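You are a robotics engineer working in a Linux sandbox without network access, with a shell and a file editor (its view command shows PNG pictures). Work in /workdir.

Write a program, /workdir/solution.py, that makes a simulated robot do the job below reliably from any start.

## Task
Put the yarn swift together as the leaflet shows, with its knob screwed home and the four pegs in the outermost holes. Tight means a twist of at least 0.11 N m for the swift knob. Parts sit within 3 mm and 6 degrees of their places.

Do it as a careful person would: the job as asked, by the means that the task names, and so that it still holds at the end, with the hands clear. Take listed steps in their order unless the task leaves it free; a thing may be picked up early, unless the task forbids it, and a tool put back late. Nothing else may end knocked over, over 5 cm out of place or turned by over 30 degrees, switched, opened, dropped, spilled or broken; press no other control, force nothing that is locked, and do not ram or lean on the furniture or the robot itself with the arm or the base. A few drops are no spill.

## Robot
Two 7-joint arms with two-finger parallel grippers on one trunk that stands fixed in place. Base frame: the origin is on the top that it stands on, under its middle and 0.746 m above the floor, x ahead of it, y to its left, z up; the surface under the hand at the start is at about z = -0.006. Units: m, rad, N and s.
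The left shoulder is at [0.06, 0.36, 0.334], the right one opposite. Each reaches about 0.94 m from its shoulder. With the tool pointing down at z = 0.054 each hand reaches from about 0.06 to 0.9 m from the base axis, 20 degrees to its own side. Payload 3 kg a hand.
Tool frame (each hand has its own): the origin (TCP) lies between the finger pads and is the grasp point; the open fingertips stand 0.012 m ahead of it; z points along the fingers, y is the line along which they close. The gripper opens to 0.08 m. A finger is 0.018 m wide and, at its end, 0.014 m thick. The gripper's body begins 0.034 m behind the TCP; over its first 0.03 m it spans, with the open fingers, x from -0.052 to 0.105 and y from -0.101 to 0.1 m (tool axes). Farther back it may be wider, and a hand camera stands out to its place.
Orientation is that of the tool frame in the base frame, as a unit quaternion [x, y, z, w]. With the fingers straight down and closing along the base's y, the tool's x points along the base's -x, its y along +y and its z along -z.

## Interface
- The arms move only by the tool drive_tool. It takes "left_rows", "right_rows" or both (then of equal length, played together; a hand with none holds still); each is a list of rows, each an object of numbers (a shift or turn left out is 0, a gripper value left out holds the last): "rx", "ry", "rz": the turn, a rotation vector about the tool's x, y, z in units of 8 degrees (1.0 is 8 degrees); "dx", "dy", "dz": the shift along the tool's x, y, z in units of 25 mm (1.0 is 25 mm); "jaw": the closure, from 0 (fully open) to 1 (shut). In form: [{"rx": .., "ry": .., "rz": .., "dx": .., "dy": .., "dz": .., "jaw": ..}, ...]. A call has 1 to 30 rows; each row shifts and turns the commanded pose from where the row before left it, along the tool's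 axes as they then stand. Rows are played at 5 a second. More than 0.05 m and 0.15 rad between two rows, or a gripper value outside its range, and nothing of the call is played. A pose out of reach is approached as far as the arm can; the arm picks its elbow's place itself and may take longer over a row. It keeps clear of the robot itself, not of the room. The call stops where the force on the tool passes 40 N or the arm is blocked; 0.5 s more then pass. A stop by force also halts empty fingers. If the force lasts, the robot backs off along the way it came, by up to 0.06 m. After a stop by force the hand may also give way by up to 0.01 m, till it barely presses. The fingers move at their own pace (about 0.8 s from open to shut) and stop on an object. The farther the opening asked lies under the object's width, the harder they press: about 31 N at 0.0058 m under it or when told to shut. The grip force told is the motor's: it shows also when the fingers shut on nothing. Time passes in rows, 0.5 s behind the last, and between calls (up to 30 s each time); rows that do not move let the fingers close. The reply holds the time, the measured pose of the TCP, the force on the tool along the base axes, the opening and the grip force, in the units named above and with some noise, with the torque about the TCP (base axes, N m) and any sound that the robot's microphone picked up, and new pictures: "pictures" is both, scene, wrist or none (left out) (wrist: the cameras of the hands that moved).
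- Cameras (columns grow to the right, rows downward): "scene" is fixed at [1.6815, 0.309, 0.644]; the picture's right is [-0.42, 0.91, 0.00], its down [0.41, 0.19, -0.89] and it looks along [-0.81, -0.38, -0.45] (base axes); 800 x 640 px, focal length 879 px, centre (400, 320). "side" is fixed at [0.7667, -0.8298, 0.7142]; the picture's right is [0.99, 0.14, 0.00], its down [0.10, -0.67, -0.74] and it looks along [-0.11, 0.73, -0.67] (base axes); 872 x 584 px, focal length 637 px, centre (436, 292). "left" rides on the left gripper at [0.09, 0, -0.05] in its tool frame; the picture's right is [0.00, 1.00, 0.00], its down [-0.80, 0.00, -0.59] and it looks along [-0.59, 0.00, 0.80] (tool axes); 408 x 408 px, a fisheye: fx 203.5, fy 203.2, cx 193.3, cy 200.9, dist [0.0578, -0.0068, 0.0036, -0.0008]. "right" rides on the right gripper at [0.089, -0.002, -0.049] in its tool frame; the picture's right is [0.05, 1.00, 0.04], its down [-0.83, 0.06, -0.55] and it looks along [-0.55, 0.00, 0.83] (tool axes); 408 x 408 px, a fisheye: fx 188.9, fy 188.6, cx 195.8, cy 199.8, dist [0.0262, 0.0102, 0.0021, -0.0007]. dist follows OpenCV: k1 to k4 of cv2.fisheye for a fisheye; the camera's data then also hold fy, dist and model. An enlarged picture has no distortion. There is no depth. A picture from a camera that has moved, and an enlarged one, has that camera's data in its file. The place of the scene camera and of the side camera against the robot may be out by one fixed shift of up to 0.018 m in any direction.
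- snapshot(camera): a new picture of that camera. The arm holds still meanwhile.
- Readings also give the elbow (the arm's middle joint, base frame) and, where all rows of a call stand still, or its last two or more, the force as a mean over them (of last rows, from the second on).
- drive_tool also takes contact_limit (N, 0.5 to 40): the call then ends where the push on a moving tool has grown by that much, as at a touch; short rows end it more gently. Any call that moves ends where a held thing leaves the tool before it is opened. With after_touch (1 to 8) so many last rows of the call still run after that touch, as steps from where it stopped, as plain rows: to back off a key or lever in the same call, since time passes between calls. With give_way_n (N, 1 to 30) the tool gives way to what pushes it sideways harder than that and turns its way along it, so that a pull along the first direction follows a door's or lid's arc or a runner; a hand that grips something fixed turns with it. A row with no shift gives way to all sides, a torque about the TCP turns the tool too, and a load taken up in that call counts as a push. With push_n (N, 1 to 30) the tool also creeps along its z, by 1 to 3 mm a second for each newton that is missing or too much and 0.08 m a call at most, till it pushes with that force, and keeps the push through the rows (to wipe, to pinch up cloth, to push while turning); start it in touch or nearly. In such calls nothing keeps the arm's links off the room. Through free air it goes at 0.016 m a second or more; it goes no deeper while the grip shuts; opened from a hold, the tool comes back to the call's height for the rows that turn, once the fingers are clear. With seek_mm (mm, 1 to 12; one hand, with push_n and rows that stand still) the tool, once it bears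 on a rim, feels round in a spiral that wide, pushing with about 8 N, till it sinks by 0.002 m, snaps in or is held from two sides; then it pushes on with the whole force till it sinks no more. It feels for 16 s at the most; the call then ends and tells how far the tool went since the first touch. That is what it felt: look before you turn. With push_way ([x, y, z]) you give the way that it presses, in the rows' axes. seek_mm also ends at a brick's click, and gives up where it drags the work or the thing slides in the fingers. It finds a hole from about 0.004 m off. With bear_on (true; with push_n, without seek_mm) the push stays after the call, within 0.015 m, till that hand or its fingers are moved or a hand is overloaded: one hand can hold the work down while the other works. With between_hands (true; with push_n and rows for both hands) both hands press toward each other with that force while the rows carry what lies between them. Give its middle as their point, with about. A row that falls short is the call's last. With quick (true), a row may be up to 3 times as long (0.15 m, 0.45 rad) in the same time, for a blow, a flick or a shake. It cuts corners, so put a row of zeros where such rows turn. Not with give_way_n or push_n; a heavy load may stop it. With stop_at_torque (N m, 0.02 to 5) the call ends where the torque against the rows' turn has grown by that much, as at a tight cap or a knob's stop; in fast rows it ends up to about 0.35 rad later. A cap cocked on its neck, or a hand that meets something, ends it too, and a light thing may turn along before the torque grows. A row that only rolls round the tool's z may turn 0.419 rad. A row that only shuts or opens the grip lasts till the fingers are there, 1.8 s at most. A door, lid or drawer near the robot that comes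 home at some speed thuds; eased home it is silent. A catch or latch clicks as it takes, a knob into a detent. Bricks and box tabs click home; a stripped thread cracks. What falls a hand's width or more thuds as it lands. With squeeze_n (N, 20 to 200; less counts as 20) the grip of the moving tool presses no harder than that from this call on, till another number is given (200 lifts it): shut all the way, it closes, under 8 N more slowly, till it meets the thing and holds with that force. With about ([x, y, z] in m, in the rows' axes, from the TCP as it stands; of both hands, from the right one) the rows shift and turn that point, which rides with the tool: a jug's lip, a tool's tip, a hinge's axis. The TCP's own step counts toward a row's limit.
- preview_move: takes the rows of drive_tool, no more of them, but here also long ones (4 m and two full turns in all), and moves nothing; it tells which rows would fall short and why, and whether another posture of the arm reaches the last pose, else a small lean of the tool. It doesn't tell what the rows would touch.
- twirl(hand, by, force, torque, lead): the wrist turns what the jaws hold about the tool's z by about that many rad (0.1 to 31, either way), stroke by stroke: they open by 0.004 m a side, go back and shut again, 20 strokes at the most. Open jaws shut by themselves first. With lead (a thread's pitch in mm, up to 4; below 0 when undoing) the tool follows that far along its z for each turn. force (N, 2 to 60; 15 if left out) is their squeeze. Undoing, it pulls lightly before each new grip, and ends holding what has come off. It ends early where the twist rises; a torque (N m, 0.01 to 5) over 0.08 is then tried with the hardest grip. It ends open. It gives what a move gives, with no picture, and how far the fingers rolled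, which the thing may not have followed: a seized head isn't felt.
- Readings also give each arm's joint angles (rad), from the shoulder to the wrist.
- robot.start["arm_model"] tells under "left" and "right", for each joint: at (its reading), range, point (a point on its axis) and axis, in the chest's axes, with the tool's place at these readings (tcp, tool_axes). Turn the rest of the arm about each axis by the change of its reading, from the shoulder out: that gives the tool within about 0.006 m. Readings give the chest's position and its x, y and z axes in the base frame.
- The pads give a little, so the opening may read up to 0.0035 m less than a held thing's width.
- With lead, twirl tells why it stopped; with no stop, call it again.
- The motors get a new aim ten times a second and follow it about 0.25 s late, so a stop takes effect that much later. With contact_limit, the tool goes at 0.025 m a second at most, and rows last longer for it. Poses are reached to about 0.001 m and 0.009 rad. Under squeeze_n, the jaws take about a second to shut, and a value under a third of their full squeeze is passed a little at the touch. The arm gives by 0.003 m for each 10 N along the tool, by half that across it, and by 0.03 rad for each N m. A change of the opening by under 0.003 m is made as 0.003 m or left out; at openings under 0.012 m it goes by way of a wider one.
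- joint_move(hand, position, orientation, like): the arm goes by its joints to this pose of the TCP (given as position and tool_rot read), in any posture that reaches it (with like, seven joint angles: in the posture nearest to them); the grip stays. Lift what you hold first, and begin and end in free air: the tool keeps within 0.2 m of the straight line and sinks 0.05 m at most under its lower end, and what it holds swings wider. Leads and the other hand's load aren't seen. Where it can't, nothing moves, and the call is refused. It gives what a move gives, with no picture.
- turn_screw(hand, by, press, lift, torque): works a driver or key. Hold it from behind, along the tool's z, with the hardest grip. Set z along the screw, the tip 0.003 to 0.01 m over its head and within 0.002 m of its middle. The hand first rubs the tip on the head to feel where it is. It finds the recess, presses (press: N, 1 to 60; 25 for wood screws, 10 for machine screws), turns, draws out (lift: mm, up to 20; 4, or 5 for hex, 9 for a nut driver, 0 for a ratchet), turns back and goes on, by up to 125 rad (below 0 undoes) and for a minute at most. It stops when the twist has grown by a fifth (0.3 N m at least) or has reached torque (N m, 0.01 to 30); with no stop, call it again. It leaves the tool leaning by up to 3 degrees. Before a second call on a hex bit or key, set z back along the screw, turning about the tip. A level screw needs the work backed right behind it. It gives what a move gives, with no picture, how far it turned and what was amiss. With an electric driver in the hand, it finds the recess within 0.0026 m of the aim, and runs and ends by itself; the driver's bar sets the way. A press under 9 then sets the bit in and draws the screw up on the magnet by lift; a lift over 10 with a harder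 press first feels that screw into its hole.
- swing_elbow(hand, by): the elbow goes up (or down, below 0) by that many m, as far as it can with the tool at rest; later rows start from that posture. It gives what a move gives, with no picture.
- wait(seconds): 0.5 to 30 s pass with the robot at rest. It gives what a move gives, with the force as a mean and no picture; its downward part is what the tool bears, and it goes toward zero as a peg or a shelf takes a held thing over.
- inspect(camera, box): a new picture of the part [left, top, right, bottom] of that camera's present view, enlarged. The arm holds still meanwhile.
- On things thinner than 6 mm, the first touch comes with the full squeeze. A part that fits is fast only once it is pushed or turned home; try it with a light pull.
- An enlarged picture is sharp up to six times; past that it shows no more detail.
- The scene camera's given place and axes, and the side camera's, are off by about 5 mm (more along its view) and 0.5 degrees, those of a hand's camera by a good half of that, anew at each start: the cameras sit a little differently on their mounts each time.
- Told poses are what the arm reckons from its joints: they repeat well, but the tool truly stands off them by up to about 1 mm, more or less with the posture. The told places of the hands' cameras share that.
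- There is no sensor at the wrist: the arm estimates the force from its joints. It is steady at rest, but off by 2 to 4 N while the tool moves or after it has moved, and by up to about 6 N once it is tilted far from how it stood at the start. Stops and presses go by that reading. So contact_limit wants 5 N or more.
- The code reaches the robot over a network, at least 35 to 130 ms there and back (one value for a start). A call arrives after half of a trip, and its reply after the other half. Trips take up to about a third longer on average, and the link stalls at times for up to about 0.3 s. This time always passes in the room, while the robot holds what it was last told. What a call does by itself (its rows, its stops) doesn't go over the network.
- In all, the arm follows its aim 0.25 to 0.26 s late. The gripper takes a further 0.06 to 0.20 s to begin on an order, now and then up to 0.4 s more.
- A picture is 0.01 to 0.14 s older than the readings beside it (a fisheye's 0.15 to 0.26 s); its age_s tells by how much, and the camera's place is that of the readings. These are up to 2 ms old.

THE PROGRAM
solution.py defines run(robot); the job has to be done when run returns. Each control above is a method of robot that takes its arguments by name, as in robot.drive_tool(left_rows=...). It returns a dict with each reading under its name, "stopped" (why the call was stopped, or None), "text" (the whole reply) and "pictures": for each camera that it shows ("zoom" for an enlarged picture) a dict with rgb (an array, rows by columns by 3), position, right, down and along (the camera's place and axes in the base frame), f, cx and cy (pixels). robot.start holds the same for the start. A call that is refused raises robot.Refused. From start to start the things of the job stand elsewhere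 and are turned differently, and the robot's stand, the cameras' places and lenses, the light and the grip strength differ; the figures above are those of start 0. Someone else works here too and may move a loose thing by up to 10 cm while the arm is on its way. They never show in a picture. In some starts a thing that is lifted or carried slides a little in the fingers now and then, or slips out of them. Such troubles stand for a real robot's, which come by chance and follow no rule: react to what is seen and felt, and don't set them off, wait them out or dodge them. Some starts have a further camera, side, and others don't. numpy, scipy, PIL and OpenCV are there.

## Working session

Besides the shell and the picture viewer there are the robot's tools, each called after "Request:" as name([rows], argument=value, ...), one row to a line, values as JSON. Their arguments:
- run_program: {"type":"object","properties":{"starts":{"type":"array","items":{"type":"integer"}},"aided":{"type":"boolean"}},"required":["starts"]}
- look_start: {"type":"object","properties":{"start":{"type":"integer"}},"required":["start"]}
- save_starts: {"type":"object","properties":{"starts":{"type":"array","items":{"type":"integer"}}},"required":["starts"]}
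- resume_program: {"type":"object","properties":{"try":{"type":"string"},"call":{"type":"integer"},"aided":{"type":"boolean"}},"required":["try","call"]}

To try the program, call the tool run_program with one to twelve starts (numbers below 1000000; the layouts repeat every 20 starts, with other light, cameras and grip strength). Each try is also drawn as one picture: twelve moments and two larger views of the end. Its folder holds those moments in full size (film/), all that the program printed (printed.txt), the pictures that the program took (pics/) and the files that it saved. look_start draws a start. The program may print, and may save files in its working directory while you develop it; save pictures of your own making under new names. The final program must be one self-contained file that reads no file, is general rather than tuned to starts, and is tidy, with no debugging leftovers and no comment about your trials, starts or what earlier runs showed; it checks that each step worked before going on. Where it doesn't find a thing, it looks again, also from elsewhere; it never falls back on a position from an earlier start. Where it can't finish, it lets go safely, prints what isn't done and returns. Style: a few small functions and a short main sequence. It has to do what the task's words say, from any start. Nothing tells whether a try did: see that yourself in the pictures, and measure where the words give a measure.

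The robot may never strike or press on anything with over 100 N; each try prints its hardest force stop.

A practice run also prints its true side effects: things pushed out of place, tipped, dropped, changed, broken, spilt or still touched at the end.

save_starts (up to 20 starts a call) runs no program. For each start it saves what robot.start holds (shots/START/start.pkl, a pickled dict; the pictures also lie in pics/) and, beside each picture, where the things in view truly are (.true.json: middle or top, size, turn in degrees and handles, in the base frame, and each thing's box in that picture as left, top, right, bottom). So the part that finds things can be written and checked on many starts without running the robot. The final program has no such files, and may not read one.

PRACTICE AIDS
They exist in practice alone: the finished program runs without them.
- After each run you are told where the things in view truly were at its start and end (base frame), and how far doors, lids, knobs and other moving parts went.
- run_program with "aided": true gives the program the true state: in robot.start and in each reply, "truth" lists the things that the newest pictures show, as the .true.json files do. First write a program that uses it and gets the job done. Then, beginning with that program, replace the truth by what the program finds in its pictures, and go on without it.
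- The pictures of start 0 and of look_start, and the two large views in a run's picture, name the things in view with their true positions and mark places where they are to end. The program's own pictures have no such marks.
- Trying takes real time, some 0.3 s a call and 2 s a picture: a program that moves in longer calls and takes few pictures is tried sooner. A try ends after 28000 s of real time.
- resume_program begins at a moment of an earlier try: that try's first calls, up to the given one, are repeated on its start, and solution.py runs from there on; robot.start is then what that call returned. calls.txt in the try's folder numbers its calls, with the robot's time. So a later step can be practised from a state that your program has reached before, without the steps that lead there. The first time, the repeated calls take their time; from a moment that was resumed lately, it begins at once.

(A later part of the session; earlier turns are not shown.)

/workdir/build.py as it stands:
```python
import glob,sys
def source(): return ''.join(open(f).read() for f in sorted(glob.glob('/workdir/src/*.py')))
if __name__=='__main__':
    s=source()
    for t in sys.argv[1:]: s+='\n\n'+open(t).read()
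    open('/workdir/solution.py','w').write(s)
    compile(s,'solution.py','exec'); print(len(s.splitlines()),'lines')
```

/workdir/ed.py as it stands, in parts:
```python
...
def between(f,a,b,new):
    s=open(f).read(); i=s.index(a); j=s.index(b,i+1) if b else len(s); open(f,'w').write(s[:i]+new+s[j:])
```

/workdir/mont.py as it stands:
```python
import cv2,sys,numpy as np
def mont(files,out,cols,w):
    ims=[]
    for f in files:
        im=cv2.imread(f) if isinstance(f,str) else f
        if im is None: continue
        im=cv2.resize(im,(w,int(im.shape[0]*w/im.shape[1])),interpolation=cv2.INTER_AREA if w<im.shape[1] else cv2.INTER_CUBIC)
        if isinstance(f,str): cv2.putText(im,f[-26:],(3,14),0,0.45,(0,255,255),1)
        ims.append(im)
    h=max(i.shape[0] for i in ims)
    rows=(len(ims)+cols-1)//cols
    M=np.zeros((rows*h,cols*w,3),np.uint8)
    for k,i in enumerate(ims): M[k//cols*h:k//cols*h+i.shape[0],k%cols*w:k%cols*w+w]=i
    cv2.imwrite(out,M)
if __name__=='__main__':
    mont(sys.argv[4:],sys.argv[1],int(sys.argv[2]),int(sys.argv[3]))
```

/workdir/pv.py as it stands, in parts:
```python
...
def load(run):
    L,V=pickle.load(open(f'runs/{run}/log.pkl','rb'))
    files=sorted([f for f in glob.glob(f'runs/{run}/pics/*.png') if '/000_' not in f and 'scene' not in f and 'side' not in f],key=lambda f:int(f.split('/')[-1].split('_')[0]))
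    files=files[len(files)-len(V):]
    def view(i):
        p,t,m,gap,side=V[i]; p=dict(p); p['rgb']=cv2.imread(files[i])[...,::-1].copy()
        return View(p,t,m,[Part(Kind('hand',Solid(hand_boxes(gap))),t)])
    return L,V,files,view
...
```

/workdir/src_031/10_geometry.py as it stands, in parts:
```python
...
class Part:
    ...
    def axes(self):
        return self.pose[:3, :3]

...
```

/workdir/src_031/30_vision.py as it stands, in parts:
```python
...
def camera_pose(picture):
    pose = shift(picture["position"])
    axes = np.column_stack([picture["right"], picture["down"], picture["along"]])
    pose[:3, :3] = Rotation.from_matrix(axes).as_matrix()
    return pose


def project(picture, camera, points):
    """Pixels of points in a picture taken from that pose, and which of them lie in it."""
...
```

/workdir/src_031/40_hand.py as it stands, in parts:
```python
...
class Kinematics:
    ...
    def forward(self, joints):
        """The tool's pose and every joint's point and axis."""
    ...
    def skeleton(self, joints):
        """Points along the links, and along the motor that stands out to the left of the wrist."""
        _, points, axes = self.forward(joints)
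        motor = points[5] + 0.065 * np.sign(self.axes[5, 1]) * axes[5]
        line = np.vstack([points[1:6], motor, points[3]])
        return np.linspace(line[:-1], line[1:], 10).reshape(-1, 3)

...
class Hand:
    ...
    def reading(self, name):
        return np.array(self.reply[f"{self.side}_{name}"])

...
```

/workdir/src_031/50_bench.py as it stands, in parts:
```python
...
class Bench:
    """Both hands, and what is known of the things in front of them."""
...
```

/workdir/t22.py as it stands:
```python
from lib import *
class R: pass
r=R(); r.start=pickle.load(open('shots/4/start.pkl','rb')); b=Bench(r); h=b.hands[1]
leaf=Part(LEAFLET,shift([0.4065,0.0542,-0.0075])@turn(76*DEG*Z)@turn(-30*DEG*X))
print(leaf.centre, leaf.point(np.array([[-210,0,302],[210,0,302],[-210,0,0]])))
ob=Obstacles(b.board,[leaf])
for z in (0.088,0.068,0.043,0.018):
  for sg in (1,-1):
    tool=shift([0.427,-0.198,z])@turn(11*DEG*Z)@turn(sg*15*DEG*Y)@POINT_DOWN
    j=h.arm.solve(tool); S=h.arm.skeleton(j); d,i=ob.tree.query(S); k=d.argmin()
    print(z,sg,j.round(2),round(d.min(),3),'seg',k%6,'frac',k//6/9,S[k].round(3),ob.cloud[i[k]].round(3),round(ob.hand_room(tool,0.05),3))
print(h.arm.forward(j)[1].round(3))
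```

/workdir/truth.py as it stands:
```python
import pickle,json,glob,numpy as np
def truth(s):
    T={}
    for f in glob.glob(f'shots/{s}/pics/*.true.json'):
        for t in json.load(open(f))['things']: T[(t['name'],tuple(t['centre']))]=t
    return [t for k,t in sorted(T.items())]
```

View /workdir/v/a2.png

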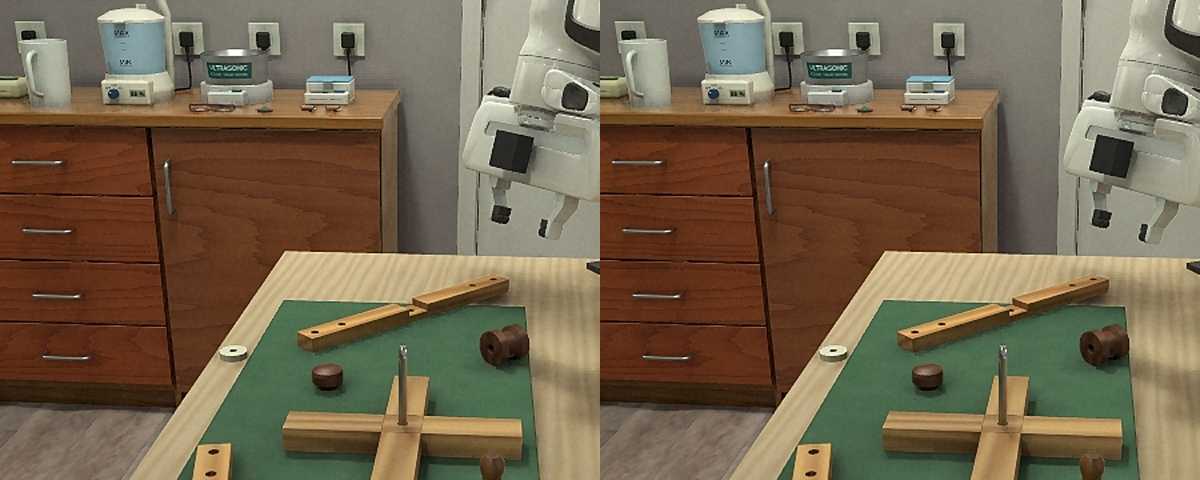

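```bash
cd /workdir && cat > t23.py <<'EOF'
from lib import *
class R: pass
ims=[]
for s in (0,4,7,12):
    r=R(); r.start=pickle.load(open(f'shots/{s}/start.pkl','rb')); b=Bench(r)
    p=r.start['pictures']['scene']; im=cv2.resize(p['rgb'][...,::-1],None,fx=2,fy=2)
    U=[]
    for h in b.hands:
        uv,ok=project(p,camera_pose(p),h.arm.skeleton(h.reading('joint angles'))); U.append(uv*2)
        for u in uv: cv2.circle(im,tuple((u*2).astype(int).tolist()),2,(0,0,255),-1)
    U=np.vstack(U); lo=(U.min(0)-90).clip(0).astype(int); hi=(U.max(0)+[90,200]).astype(int)
    ims.append(im[lo[1]:hi[1],lo[0]:hi[0]])
mont(ims,'v/a2.png',2,700)
print(np.round(r.start['arm_model']['left']['axis'],2),np.round(r.start['arm_model']['right']['axis'],2))
import json
print([t for t in truth(4) if 'leaflet' in t['name']])
EOF
python t23.py
```

```text
[[ 0.    0.   -1.  ]
 [ 0.31  0.95  0.  ]
 [-0.29  0.09 -0.95]
 [ 0.39  0.92 -0.03]
 [-0.75  0.34  0.56]
 [ 0.41  0.91  0.  ]
 [ 0.   -0.    1.  ]] [[ 0.    0.    1.  ]
 [ 0.    1.    0.  ]
 [-0.33  0.    0.94]
 [-0.    1.   -0.  ]
 [ 0.9   0.   -0.44]
 [-0.    1.    0.  ]
 [-0.    0.   -1.  ]]
[{'name': 'yarn swift leaflet', 'centre': [0.311, 0.077, 0.125], 'size': [0.42, 0.193, 0.265], 'yaw': 76.0, 'tilt': 0, 'foot_top_z': [-0.008, 0.257], 'box': [149, -22, 340, 33]}]
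```

View /workdir/v/a2.png

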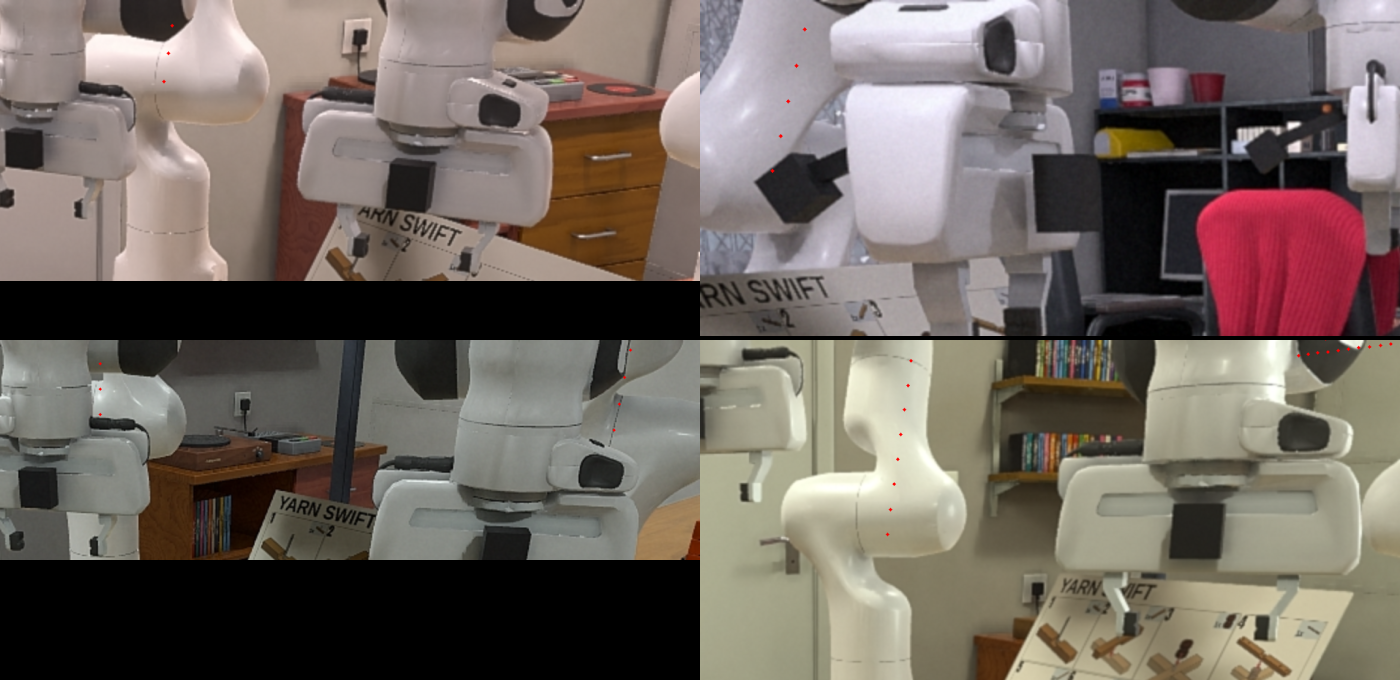

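```bash
cd /workdir && cat > solution.py <<'EOF'
def run(robot):
    r=robot.wait(seconds=0.5)
    print(r['left_position'],r['left_tool_rot'],r['left_joint angles'],r['left_elbow'])
    for c in ('scene','side','right','left'):
        try: robot.snapshot(camera=c)
        except robot.Refused as e: print(e)
EOF
```

```text
(no output)
```

Request:
resume_program(try="038_start144", call=295)

```text
start 144: the program ran to its end; ended at 367 s after 5 calls; force stops 0; side effects: the hand isn't clear of swift neck; picture: runs/039_start144/film.png
truly, at the start (base frame, m): cross foot middle [0.489, -0.16, 0.011], turned -105.0 degrees; turned spacer middle [0.737, -0.284, 0.015], turned -97.0 degrees; swift arm middle [0.479, -0.361, 0.008], turned -164.0 degrees; swift arm middle [0.843, 0.042, 0.008], turned -109.0 degrees; nylon ring middle [0.704, -0.35, -0.004], turned 124.0 degrees; skein peg middle [0.661, 0.14, 0.049], turned 146.0 degrees; skein peg middle [0.662, 0.188, 0.047], turned -46.0 degrees; skein peg middle [0.705, 0.214, 0.049], turned -74.0 degrees; skein peg middle [0.727, 0.251, 0.049], turned 60.0 degrees; swift knob middle [0.699, 0.104, 0.011], turned 173.0 degrees; spindle foot middle [0.63, -0.064, 0.048], turned 60.0 degrees; yarn swift leaflet middle [0.311, 0.077, 0.125], turned 76.0 degrees; green project board middle [0.659, -0.081, 0.004], turned 60.0 degrees
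truly, at the end (base frame, m): cross foot middle [0.632, -0.062, 0.011], turned -30.0 degrees; turned spacer middle [0.447, -0.195, 0.018], turned 101.0 degrees; swift arm middle [0.479, -0.361, 0.008], turned -164.0 degrees; swift arm middle [0.843, 0.042, 0.008], turned -109.0 degrees; nylon ring middle [0.704, -0.35, -0.004], turned 124.0 degrees; skein peg middle [0.661, 0.14, 0.049], turned 146.0 degrees; skein peg middle [0.662, 0.188, 0.047], turned -46.0 degrees; skein peg middle [0.705, 0.214, 0.049], turned -74.0 degrees; skein peg middle [0.727, 0.251, 0.049], turned 60.0 degrees; swift knob middle [0.645, -0.213, 0.011], turned -136.0 degrees; spindle foot middle [0.632, -0.062, 0.048], turned 60.0 degrees; green project board middle [0.659, -0.081, 0.004], turned 60.0 degrees; yarn swift leaflet middle [0.309, 0.076, 0.125], turned 76.0 degrees
[0.4278, -0.1988, 0.0442] [-0.092, 0.987, 0.012, 0.131] [1.037, 0.754, -0.024, 1.766, -0.435, 0.569, 1.567] [0.2018, 0.123, 0.508]
```

```bash
cd /workdir && python build.py && ls runs/039_start144/pics runs/039_start144/film && python - <<'EOF'
import cv2,glob
from mont import mont
f=sorted(glob.glob('/workdir/runs/039_start144/film/*.png'))[-1:]+[x for x in sorted(glob.glob('/workdir/runs/039_start144/pics/*.png')) if '/000_' not in x][-4:]
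print(f)
mont([cv2.imread(x) for x in f if 'left' not in x],'/workdir/v/a2.png',2,700)
EOF
```

```text
1871 lines
runs/039_start144/film:
00_0s.png
01_17s.png
02_46s.png
03_67s.png
04_87s.png
05_129s.png
06_167s.png
07_198s.png
08_237s.png
09_279s.png
10_330s.png
11_367s.png

runs/039_start144/pics:
330_scene.json
330_scene.png
331_side.json
331_side.png
332_right.json
332_right.png
333_left.json
333_left.png
['/workdir/runs/039_start144/film/11_367s.png', '/workdir/runs/039_start144/pics/330_scene.png', '/workdir/runs/039_start144/pics/331_side.png', '/workdir/runs/039_start144/pics/332_right.png', '/workdir/runs/039_start144/pics/333_left.png']
```

View /workdir/v/a2.png

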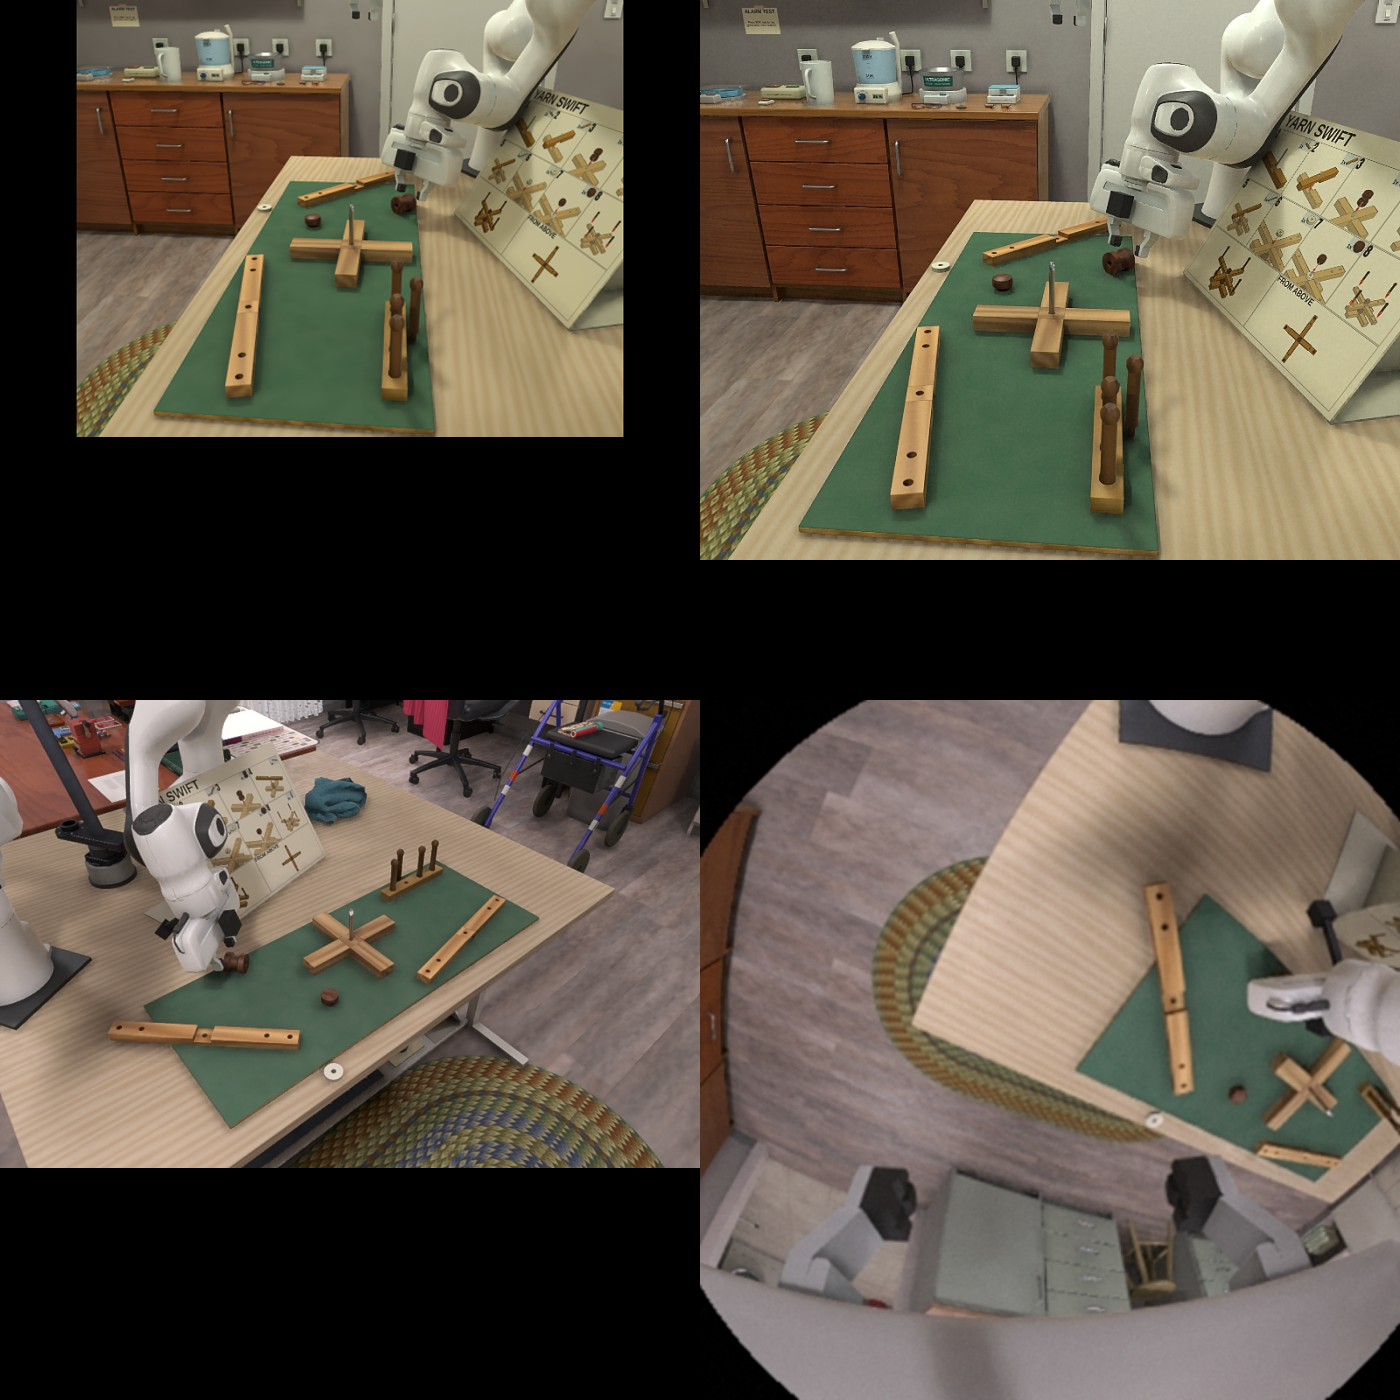

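```bash
cd /workdir && cat > t23.py <<'EOF'
from lib import *
import json
class R: pass
r=R(); r.start=pickle.load(open(f'shots/4/start.pkl','rb')); b=Bench(r); h=b.hands[1]
j=np.array([1.037, 0.754, -0.024, 1.766, -0.435, 0.569, 1.567]); _,P,A=h.arm.forward(j)
ims=[]
for n,box in (('330_scene',(400,0,800,300)),('331_side',(50,0,450,300))):
    p=json.load(open(f'runs/039_start144/pics/{n}.json')); p['rgb']=cv2.imread(f'runs/039_start144/pics/{n}.png')
    im=cv2.resize(p['rgb'],None,fx=2,fy=2)
    left=np.sign(h.arm.axes[5,1])*A[5]
    for pts,c in ((h.arm.skeleton(j),(0,0,255)),(np.linspace(P[4],P[4]-0.13*left,14),(255,0,0)),(np.linspace(P[4]-0.085*left,P[2]-0.04*left,14),(0,255,0))):
        uv,ok=project(p,camera_pose(p),pts)
        for u in uv: cv2.circle(im,tuple((u*2).astype(int).tolist()),3,c,-1)
    ims.append(im[2*box[1]:2*box[3],2*box[0]:2*box[2]])
mont(ims,'v/a2.png',2,700); print(P.round(3),A.round(2))
EOF
python t23.py
```

```text
[[ 0.06   0.36   0.334]
 [ 0.06   0.36   0.334]
 [ 0.17   0.174  0.564]
 [ 0.202  0.123  0.508]
 [ 0.358 -0.122  0.244]
 [ 0.358 -0.122  0.244]
 [ 0.402 -0.204  0.14 ]] [[ 0.    0.   -1.  ]
 [ 0.86  0.51  0.  ]
 [-0.35  0.59 -0.73]
 [ 0.85  0.52  0.02]
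 [-0.32  0.49  0.81]
 [ 0.95  0.18  0.26]
 [-0.26 -0.05  0.97]]
```

View /workdir/v/a2.png

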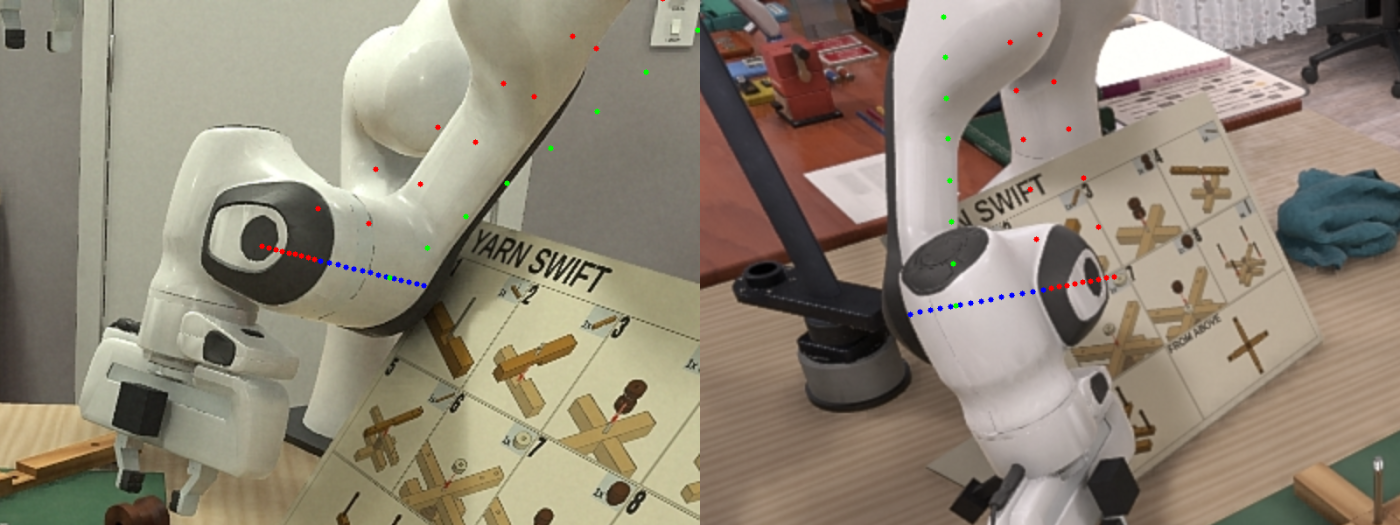

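```bash
cd /workdir && python - <<'EOF'
import cv2,glob
from mont import mont
f=sorted(glob.glob('/workdir/runs/036_start127/film/*.png'))
mont([cv2.imread(f[i])[:400] for i in (3,4,5,11)],'/workdir/v/a2.png',2,640)
EOF
```

```text
(no output)
```

View /workdir/v/a2.png

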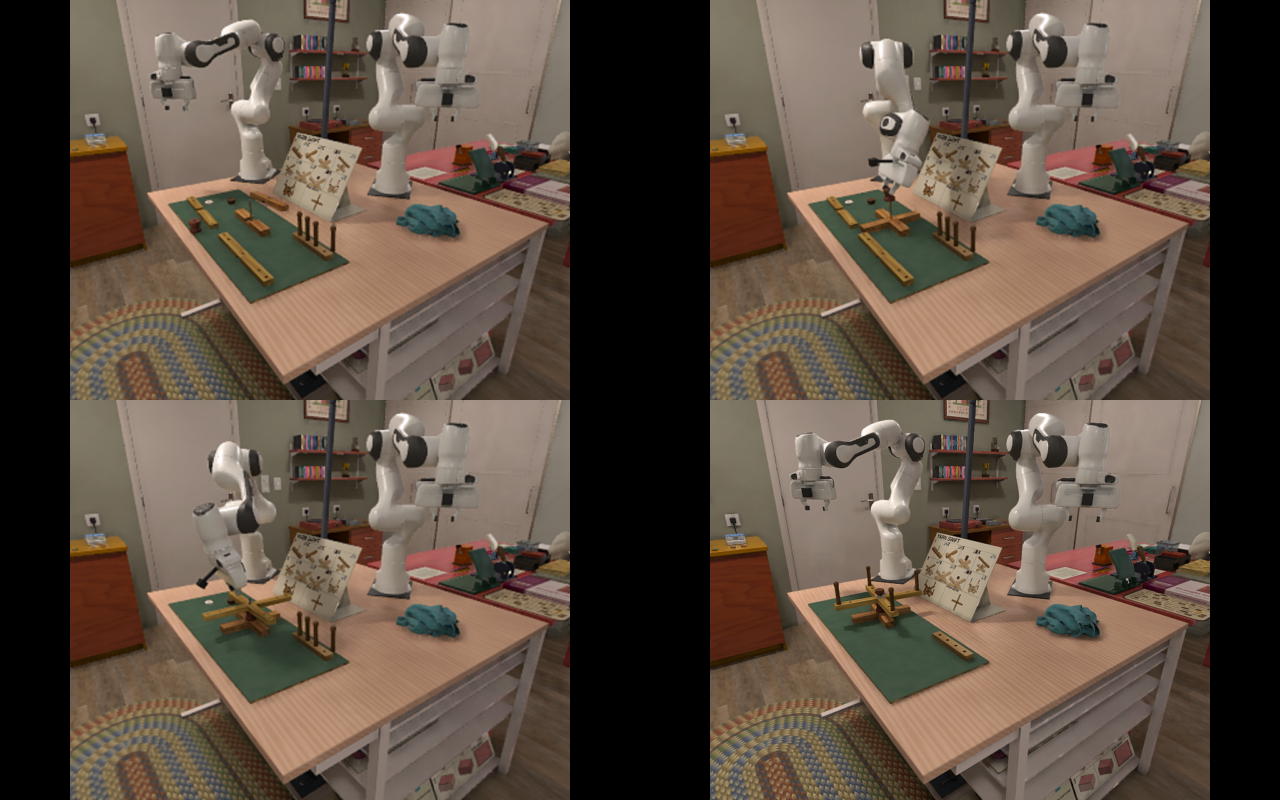

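```bash
cd /workdir && cat > e10.py <<'EOF'
from ed import *
between('src/40_hand.py','    def skeleton','    def to_wrist','''    def skeleton(self, joints):
        """Points along the links, and along the bow that the forearm makes on its inner side."""
        _, points, axes = self.forward(joints)
        inward = -np.sign(self.points[0, 1] * self.axes[5, 1]) * axes[5]
        bow = [points[5] + 0.075 * inward, points[[3, 5]].mean(0) + 0.06 * inward, points[3]]
        line = np.vstack([points[1:6], *bow])
        return np.linspace(line[:-1], line[1:], 10).reshape(-1, 3)

''')
EOF
python e10.py && python t22.py | sed -n 4,11p | cut -c1-90; (python t12.py 0 1 2 3 4 5 6 7 8 9 > o1.txt 2>&1 & python t12.py 10 11 12 13 14 15 16 17 18 19 > o2.txt 2>&1; wait; cat o1.txt o2.txt | cut -c1-330)
```

```text
0.088 1 [0.94 0.74 0.   1.61 0.3  0.93 0.94] 0.159 seg 4 frac 0.6666666666666666 [ 0.319 -
0.088 -1 [ 1.02  0.66  0.    1.8  -0.42  0.63  1.55] 0.072 seg 1 frac 0.3333333333333333 [
0.068 1 [0.94 0.77 0.   1.61 0.3  0.9  0.93] 0.147 seg 4 frac 0.6666666666666666 [ 0.32  -
0.068 -1 [ 1.02  0.7   0.    1.79 -0.44  0.61  1.57] 0.062 seg 2 frac 0.4444444444444444 [
0.043 1 [0.94 0.82 0.   1.59 0.31 0.87 0.91] 0.133 seg 5 frac 0.7777777777777778 [ 0.312 -
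0.043 -1 [ 1.01  0.75  0.    1.77 -0.46  0.58  1.59] 0.051 seg 3 frac 0.5555555555555556 [
0.018 1 [0.94 0.87 0.   1.57 0.32 0.84 0.9 ] 0.12 seg 0 frac 1.0 [ 0.304 -0.08   0.339] [ 
0.018 -1 [ 1.01  0.81  0.    1.74 -0.48  0.55  1.61] 0.041 seg 4 frac 0.6666666666666666 [
0 >KN r1.9 p15|cr l2.3 x83|sp r2.6 p15|lo r2.1 x49|up r3.4 x49 p15|ri r3.6|kn r2.6|pe l1.4|pe r1.4|pe l1.3 p15|pe l0.9 33
1 DRAW|the upper arm had to be drawn nearer|>UP l7.9 x128 p30|>KN r1.8 p15|cr r2.5 x63 p15|sp r2.9 p15|lo r1.5 x49|up l3.0 x49 p15|ri r2.9|kn r1.2|pe r1.4|pe r1.8 p15|pe l1.3 p15|pe l0.9 30
2 >KN r1.4|cr l2.1 x68|sp r2.9 p15|lo r1.7 x49 p15|up r2.3 x49 p15|ri r4.0 p30|kn r1.3|pe l1.3 p15|pe r1.4|pe l1.3|pe l0.9 28
3 >KN r1.4|cr l2.4 x69|sp r2.9 p15|lo r1.7 x49 p15|up l1.7 x49|ri r4.7 p15|kn r1.8|pe l1.4 p15|pe r1.3|pe r1.4|pe r0.9 39
4 >KN r3.4 p15|cr l2.4 x67|sp r2.5|lo r1.9 x48 p15|up r3.0 x86 p15|ri r3.0|kn r1.3|pe l1.3 p15|pe r1.4 p15|pe l1.4 p15|pe l0.9 26
5 >UP r2.3 x50 p15|>KN l1.5 p15|cr r2.8 x64|sp r2.9 p30|lo r1.7 x50 p15|up l1.8 x50|ri r4.0 p15|kn l1.4|pe l1.3 p15|pe r1.5 p15|pe l1.3 p15|pe l0.8 28
6 >KN r1.5|cr l2.2 x68|sp r2.9 p15|lo r1.6 x31|up r2.4 x49 p15|ri r3.9 p30|kn r1.5|pe r1.4|pe r1.3 p15|pe l1.3|pe l1.0 28
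7 >KN l1.5|cr r3.8 x85 p15|sp r3.0 p15|lo r1.7 x32|up r2.9 x50 p15|ri r3.7 p15|kn l2.8|pe l1.2|pe r1.4|pe l1.3|pe l0.8 29
8 cr l2.5 x69|sp r3.2 p30|lo r1.7 x49|up l2.6 x49 p15|ri l2.9|kn l1.4|pe l1.3 p15|pe l1.4 p15|pe l1.4 p15|pe l1.0 33
9 >UP r4.8 x47 p15|>KN r1.4|cr l2.4 x80|sp r2.7 p15|lo r3.0 x47|up r2.5 x30|ri r4.8 p15|kn r5.0|pe l1.3|pe r1.3|pe l1.4|pe l0.9 32
10 >UP r2.7 x47 p15|>KN r1.8 p15|cr l2.3 x81|sp r2.7 p15|lo r1.7 x47|up r2.4 x47 p15|ri r4.1 p30|kn r1.5|pe r1.4|pe r1.4 p15|pe l1.3|pe l1.0 38
11 >UP r4.5 x121|>RI l1.2|>KN r1.4 p15|cr l4.4 x59|sp r2.3|lo r2.0 x46|up r2.0 x46|ri l3.3|kn l1.3|pe r1.3|pe r1.5 p15|pe l1.2 p15|pe l0.9 37
12 >KN l1.5 p15|cr l2.9 x66|sp r2.7 p15|lo r1.8 x47 p15|up r2.3 x47 p15|ri r3.0|kn l1.2|pe l1.3|pe r1.4|pe l1.3|pe l0.9 30
13 >UP r3.6 x67 p15|>KN r1.7 p15|cr r4.0 x81 p15|sp l2.5|lo r1.9 x48|up l2.2 x48|ri r3.1|kn l1.2|pe l1.4|pe l1.4 p15|pe l1.3 p15|pe l0.9 36
14 >LO r1.4 x30|>UP r3.4 x46|>KN l2.1|cr r3.9 x79 p15|sp l2.2|lo r3.0 x46|up r1.9 x46|ri r4.9 p15|kn l3.0|pe l1.4|pe r1.4|pe l1.4 p15|pe l0.9 36
15 >UP r3.9 x31 p15|>KN r1.7 p15|cr l2.5 x68|sp r2.8 p15|lo r1.7 x49|up r2.7 x68 p15|ri l3.0|kn r2.0|pe l1.4 p15|pe r1.4|pe l1.3 p15|pe l0.9 29
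16 cr l2.4 x67|sp r2.6 p15|lo r1.8 x30|up r3.5 x67|ri r4.0 p30|kn r1.7|pe r1.3|pe r1.4 p15|pe l1.3|pe l0.9 32
17 >UP r2.8 x65|>KN r2.1 p40|cr r4.9 x79|sp r2.3 p15|lo l2.1 x65|up l2.2 x30|ri l3.1|kn r3.1|pe l1.3|pe r1.4|pe l1.4 p15|pe l0.9 33
18 >SP r1.0|>KN r1.4|cr l2.4 x81|sp r2.5 p15|lo r2.1 x66|up r2.3 x47 p15|ri r4.8 p15|kn r1.5|pe r1.4|pe r1.3|pe l1.4|pe l1.0 32
19 >KN r1.3|cr l2.4 x80|sp r2.4 p15|lo r2.7 x66 p15|up r2.5 x30|ri r3.2|kn r2.9|pe l1.3 p15|pe r1.4|pe l1.3 p15|pe r0.9 33
```

```bash
cd /workdir && python build.py; python -m pyflakes solution.py 2>&1 | head; awk 'length>100{print FILENAME":"FNR": "$0}' src/*.py; python - <<'EOF'
import re,ast
s=open('/workdir/solution.py').read(); t=ast.parse(s)
names=set()
for n in ast.walk(t):
    if isinstance(n,(ast.FunctionDef,ast.ClassDef)): names.add(n.name)
for n in t.body:
    if isinstance(n,ast.Assign): names|={x.id for x in ast.walk(n.targets[0]) if isinstance(x,ast.Name)}
print([n for n in names if len(re.findall(r'\b'+n+r'\b',s))<2])
print(sorted(((n.end_lineno-n.lineno+1,n.name) for n in ast.walk(t) if isinstance(n,ast.FunctionDef)),reverse=True)[:10])
EOF
```

```text
1872 lines
python3.13: No module named pyflakes
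src/20_parts.py:40:     holes += [(0, 8.8, 4.8, 1), (0, 0, 4.8, -1)] if notch_up else [(0, 18, 4.8, 1), (0, 9.2, 4.8, -1)]
src/20_parts.py:42:                 [(0, 12, 36), (-125, 12, 48), (125, 12, 48)], 30, bar_grips((32, 50, 70, 90, 130), 15.5),
src/20_parts.py:47:             Shape(lapped_bar(220, 36, 24, True), [(4, 12), (4, SPINDLE_TOP - 1.8), (3, SPINDLE_TOP)]),
src/30_vision.py:74:     return Edges(points, across, pixel, np.take_along_axis(offsets[:, 2:-2] + between * step, best, 1),
src/30_vision.py:124:     slack = 1e-9 + np.r_[shifts * np.ones(3), turns * np.array([1, 1, part.kind.period > 0]), stretch,
src/30_vision.py:125:                          np.repeat(mount, 3), np.full(3 * postures.max() + 3, 0.3 * MM * (postures.max() > 0))]
src/50_bench.py:38:         return [self.part_room(part.at(above(part.pose, height))) for height in np.arange(0.003, LIFT, 0.024)]
src/50_bench.py:108:             stops = [raised(hand, pose, height) for pose in (hand.aim, goal) if pose[2, 3] < height - 0.02]
src/60_search.py:45:         out, bearing, yaw = np.mgrid[0.24:0.55:0.02, sector:sector + 0.5:0.06, -0.9:0.9:0.1].reshape(3, -1)
src/60_search.py:72:     points, tangents = model.point(model.shape.points[seen]), model.shape.tangents[seen] @ model.axes.T
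src/60_search.py:82:     yaws = np.arange(0, model.kind.period + 1e-6 if upright else 2 * np.pi, 3 * cell / MM / model.shape.size)
src/60_search.py:96:     return [model.at(frame @ shift([*(peak * cell - half), 0]) @ turn(best_yaw[tuple(peak)] * Z) @ model.pose)
src/65_look.py:43:             tiles += [hand.look(point + side * bench.board.axes[:, 1], 0.18) for side in (-0.12, 0.12)]
src/65_look.py:73:             search([resting(FOOT, 0, board.scale)], tiles, [], above(board.pose, height), (0.2, 0.17))[:2]]
src/65_look.py:97:     board = best_fit(fit(bench.board, views, bench.things, np.array([reach, reach, 0]) * MM, 1.5 * DEG * Z)
src/65_look.py:127:             for _ in range((4 if kind is PEG else 1) - sum(part.kind is kind for part in bench.things))]
src/65_look.py:161:         guesses = [Part(kind, above(pose_of(seat), height), bench.board.scale) for height in (0, *seat.ledges)]
src/70_plan.py:60:             yield inv(part.pose) @ shift(point) @ turn((heading(part.axes[:, 2]) + yaw * DEG) * Z), cost
src/70_plan.py:88:     if any(joints is None for joints in postures) or obstacles.arm_room(hand.arm, postures[0]) < 0.015:
src/70_plan.py:111:         return best_spin(hand, part.at(pose_of(seat)), hold, hover_height(seat), obstacles, limit)[0]
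src/70_plan.py:123:         if taking < limit and (total := cost + taking + placing(hand, hold, limit - cost - taking)) < limit:
src/70_plan.py:136:     return [part.at(shift(offset) @ (turning @ part.pose if part.kind in (*ARMS, PEG) else part.pose))
src/70_plan.py:145:         if bar in handles and plan_transfer(bench.hands, bar, seat, bench.obstacles(bar)) is not NO_PLAN:
src/70_plan.py:164:                 and taker(bench, part, bench.others(part, *bench.swift) + moved_swift(bench, offset, angle))
src/70_plan.py:199:     yaws = range(0, 360 if is_fallen(part) or part.kind is PEG else 180 if part.kind in BARS else 1, 30)
src/70_plan.py:201:     for along, across, yaw in itertools.product(np.arange(-8, 9) * 0.04, np.arange(-4, 5) * 0.028, yaws):
src/70_plan.py:206:             spots.append((strain - min(crowd.lift_rooms(spot)) + RANDOM.uniform(0, 0.01), spot.pose))
src/80_moves.py:9:     """Measure a part from where the hand is; the pictures. A loose part that is gone is forgotten."""
src/80_moves.py:89:         slides = (shift(RANDOM.normal(0, 6 * MM, 3) * [1, 0, 1]) @ turn(RANDOM.normal(0, 12 * DEG) * Y)
src/80_moves.py:134:     """Measure the load and the swift from a pose near the seat where one does not hide the other."""
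src/80_moves.py:139:         if not aside or hand.arm.solve(tool) is not None and obstacles.laden_room(hand, tool) > 5 * MM:
src/80_moves.py:153:     cost, spin = best_spin(hand, part.at(pose_of(seat)), hand.grip, height, bench.obstacles(part), np.inf)
src/80_moves.py:163:     hand.drive(above(goal, max(ledge - 4 * MM, 0)), 0.002, (0.7 + 0.3 * misses) * MM, contact_limit=TOUCH)
src/80_moves.py:246:     if not measure(bench, part, hand.look_at(part), turns=TWIRLED if part.kind is KNOB else 5 * DEG):
src/80_moves.py:277:         return sum(approach_cost(option[0], tool, OPEN, HOVER, obstacles, np.inf) for tool in way(*option))
src/90_job.py:51:         return 0 if is_stuck(part, seat) else plan_transfer(bench.hands, part, seat, bench.obstacles(part)).cost
src/90_job.py:135:         if not (mount_next(bench) or move_aside(bench, bench.next_parts()[0]) and mount_next(bench)):
['FINGER_CORNER']
[(39, 'fit'), (32, 'likely_places'), (28, 'find_edges'), (27, 'find_leaflet'), (23, 'draw_nearer'), (21, 'hides'), (20, 'take_stock'), (20, 'plan_transfer'), (19, 'spot_aside'), (19, 'solve')]
```

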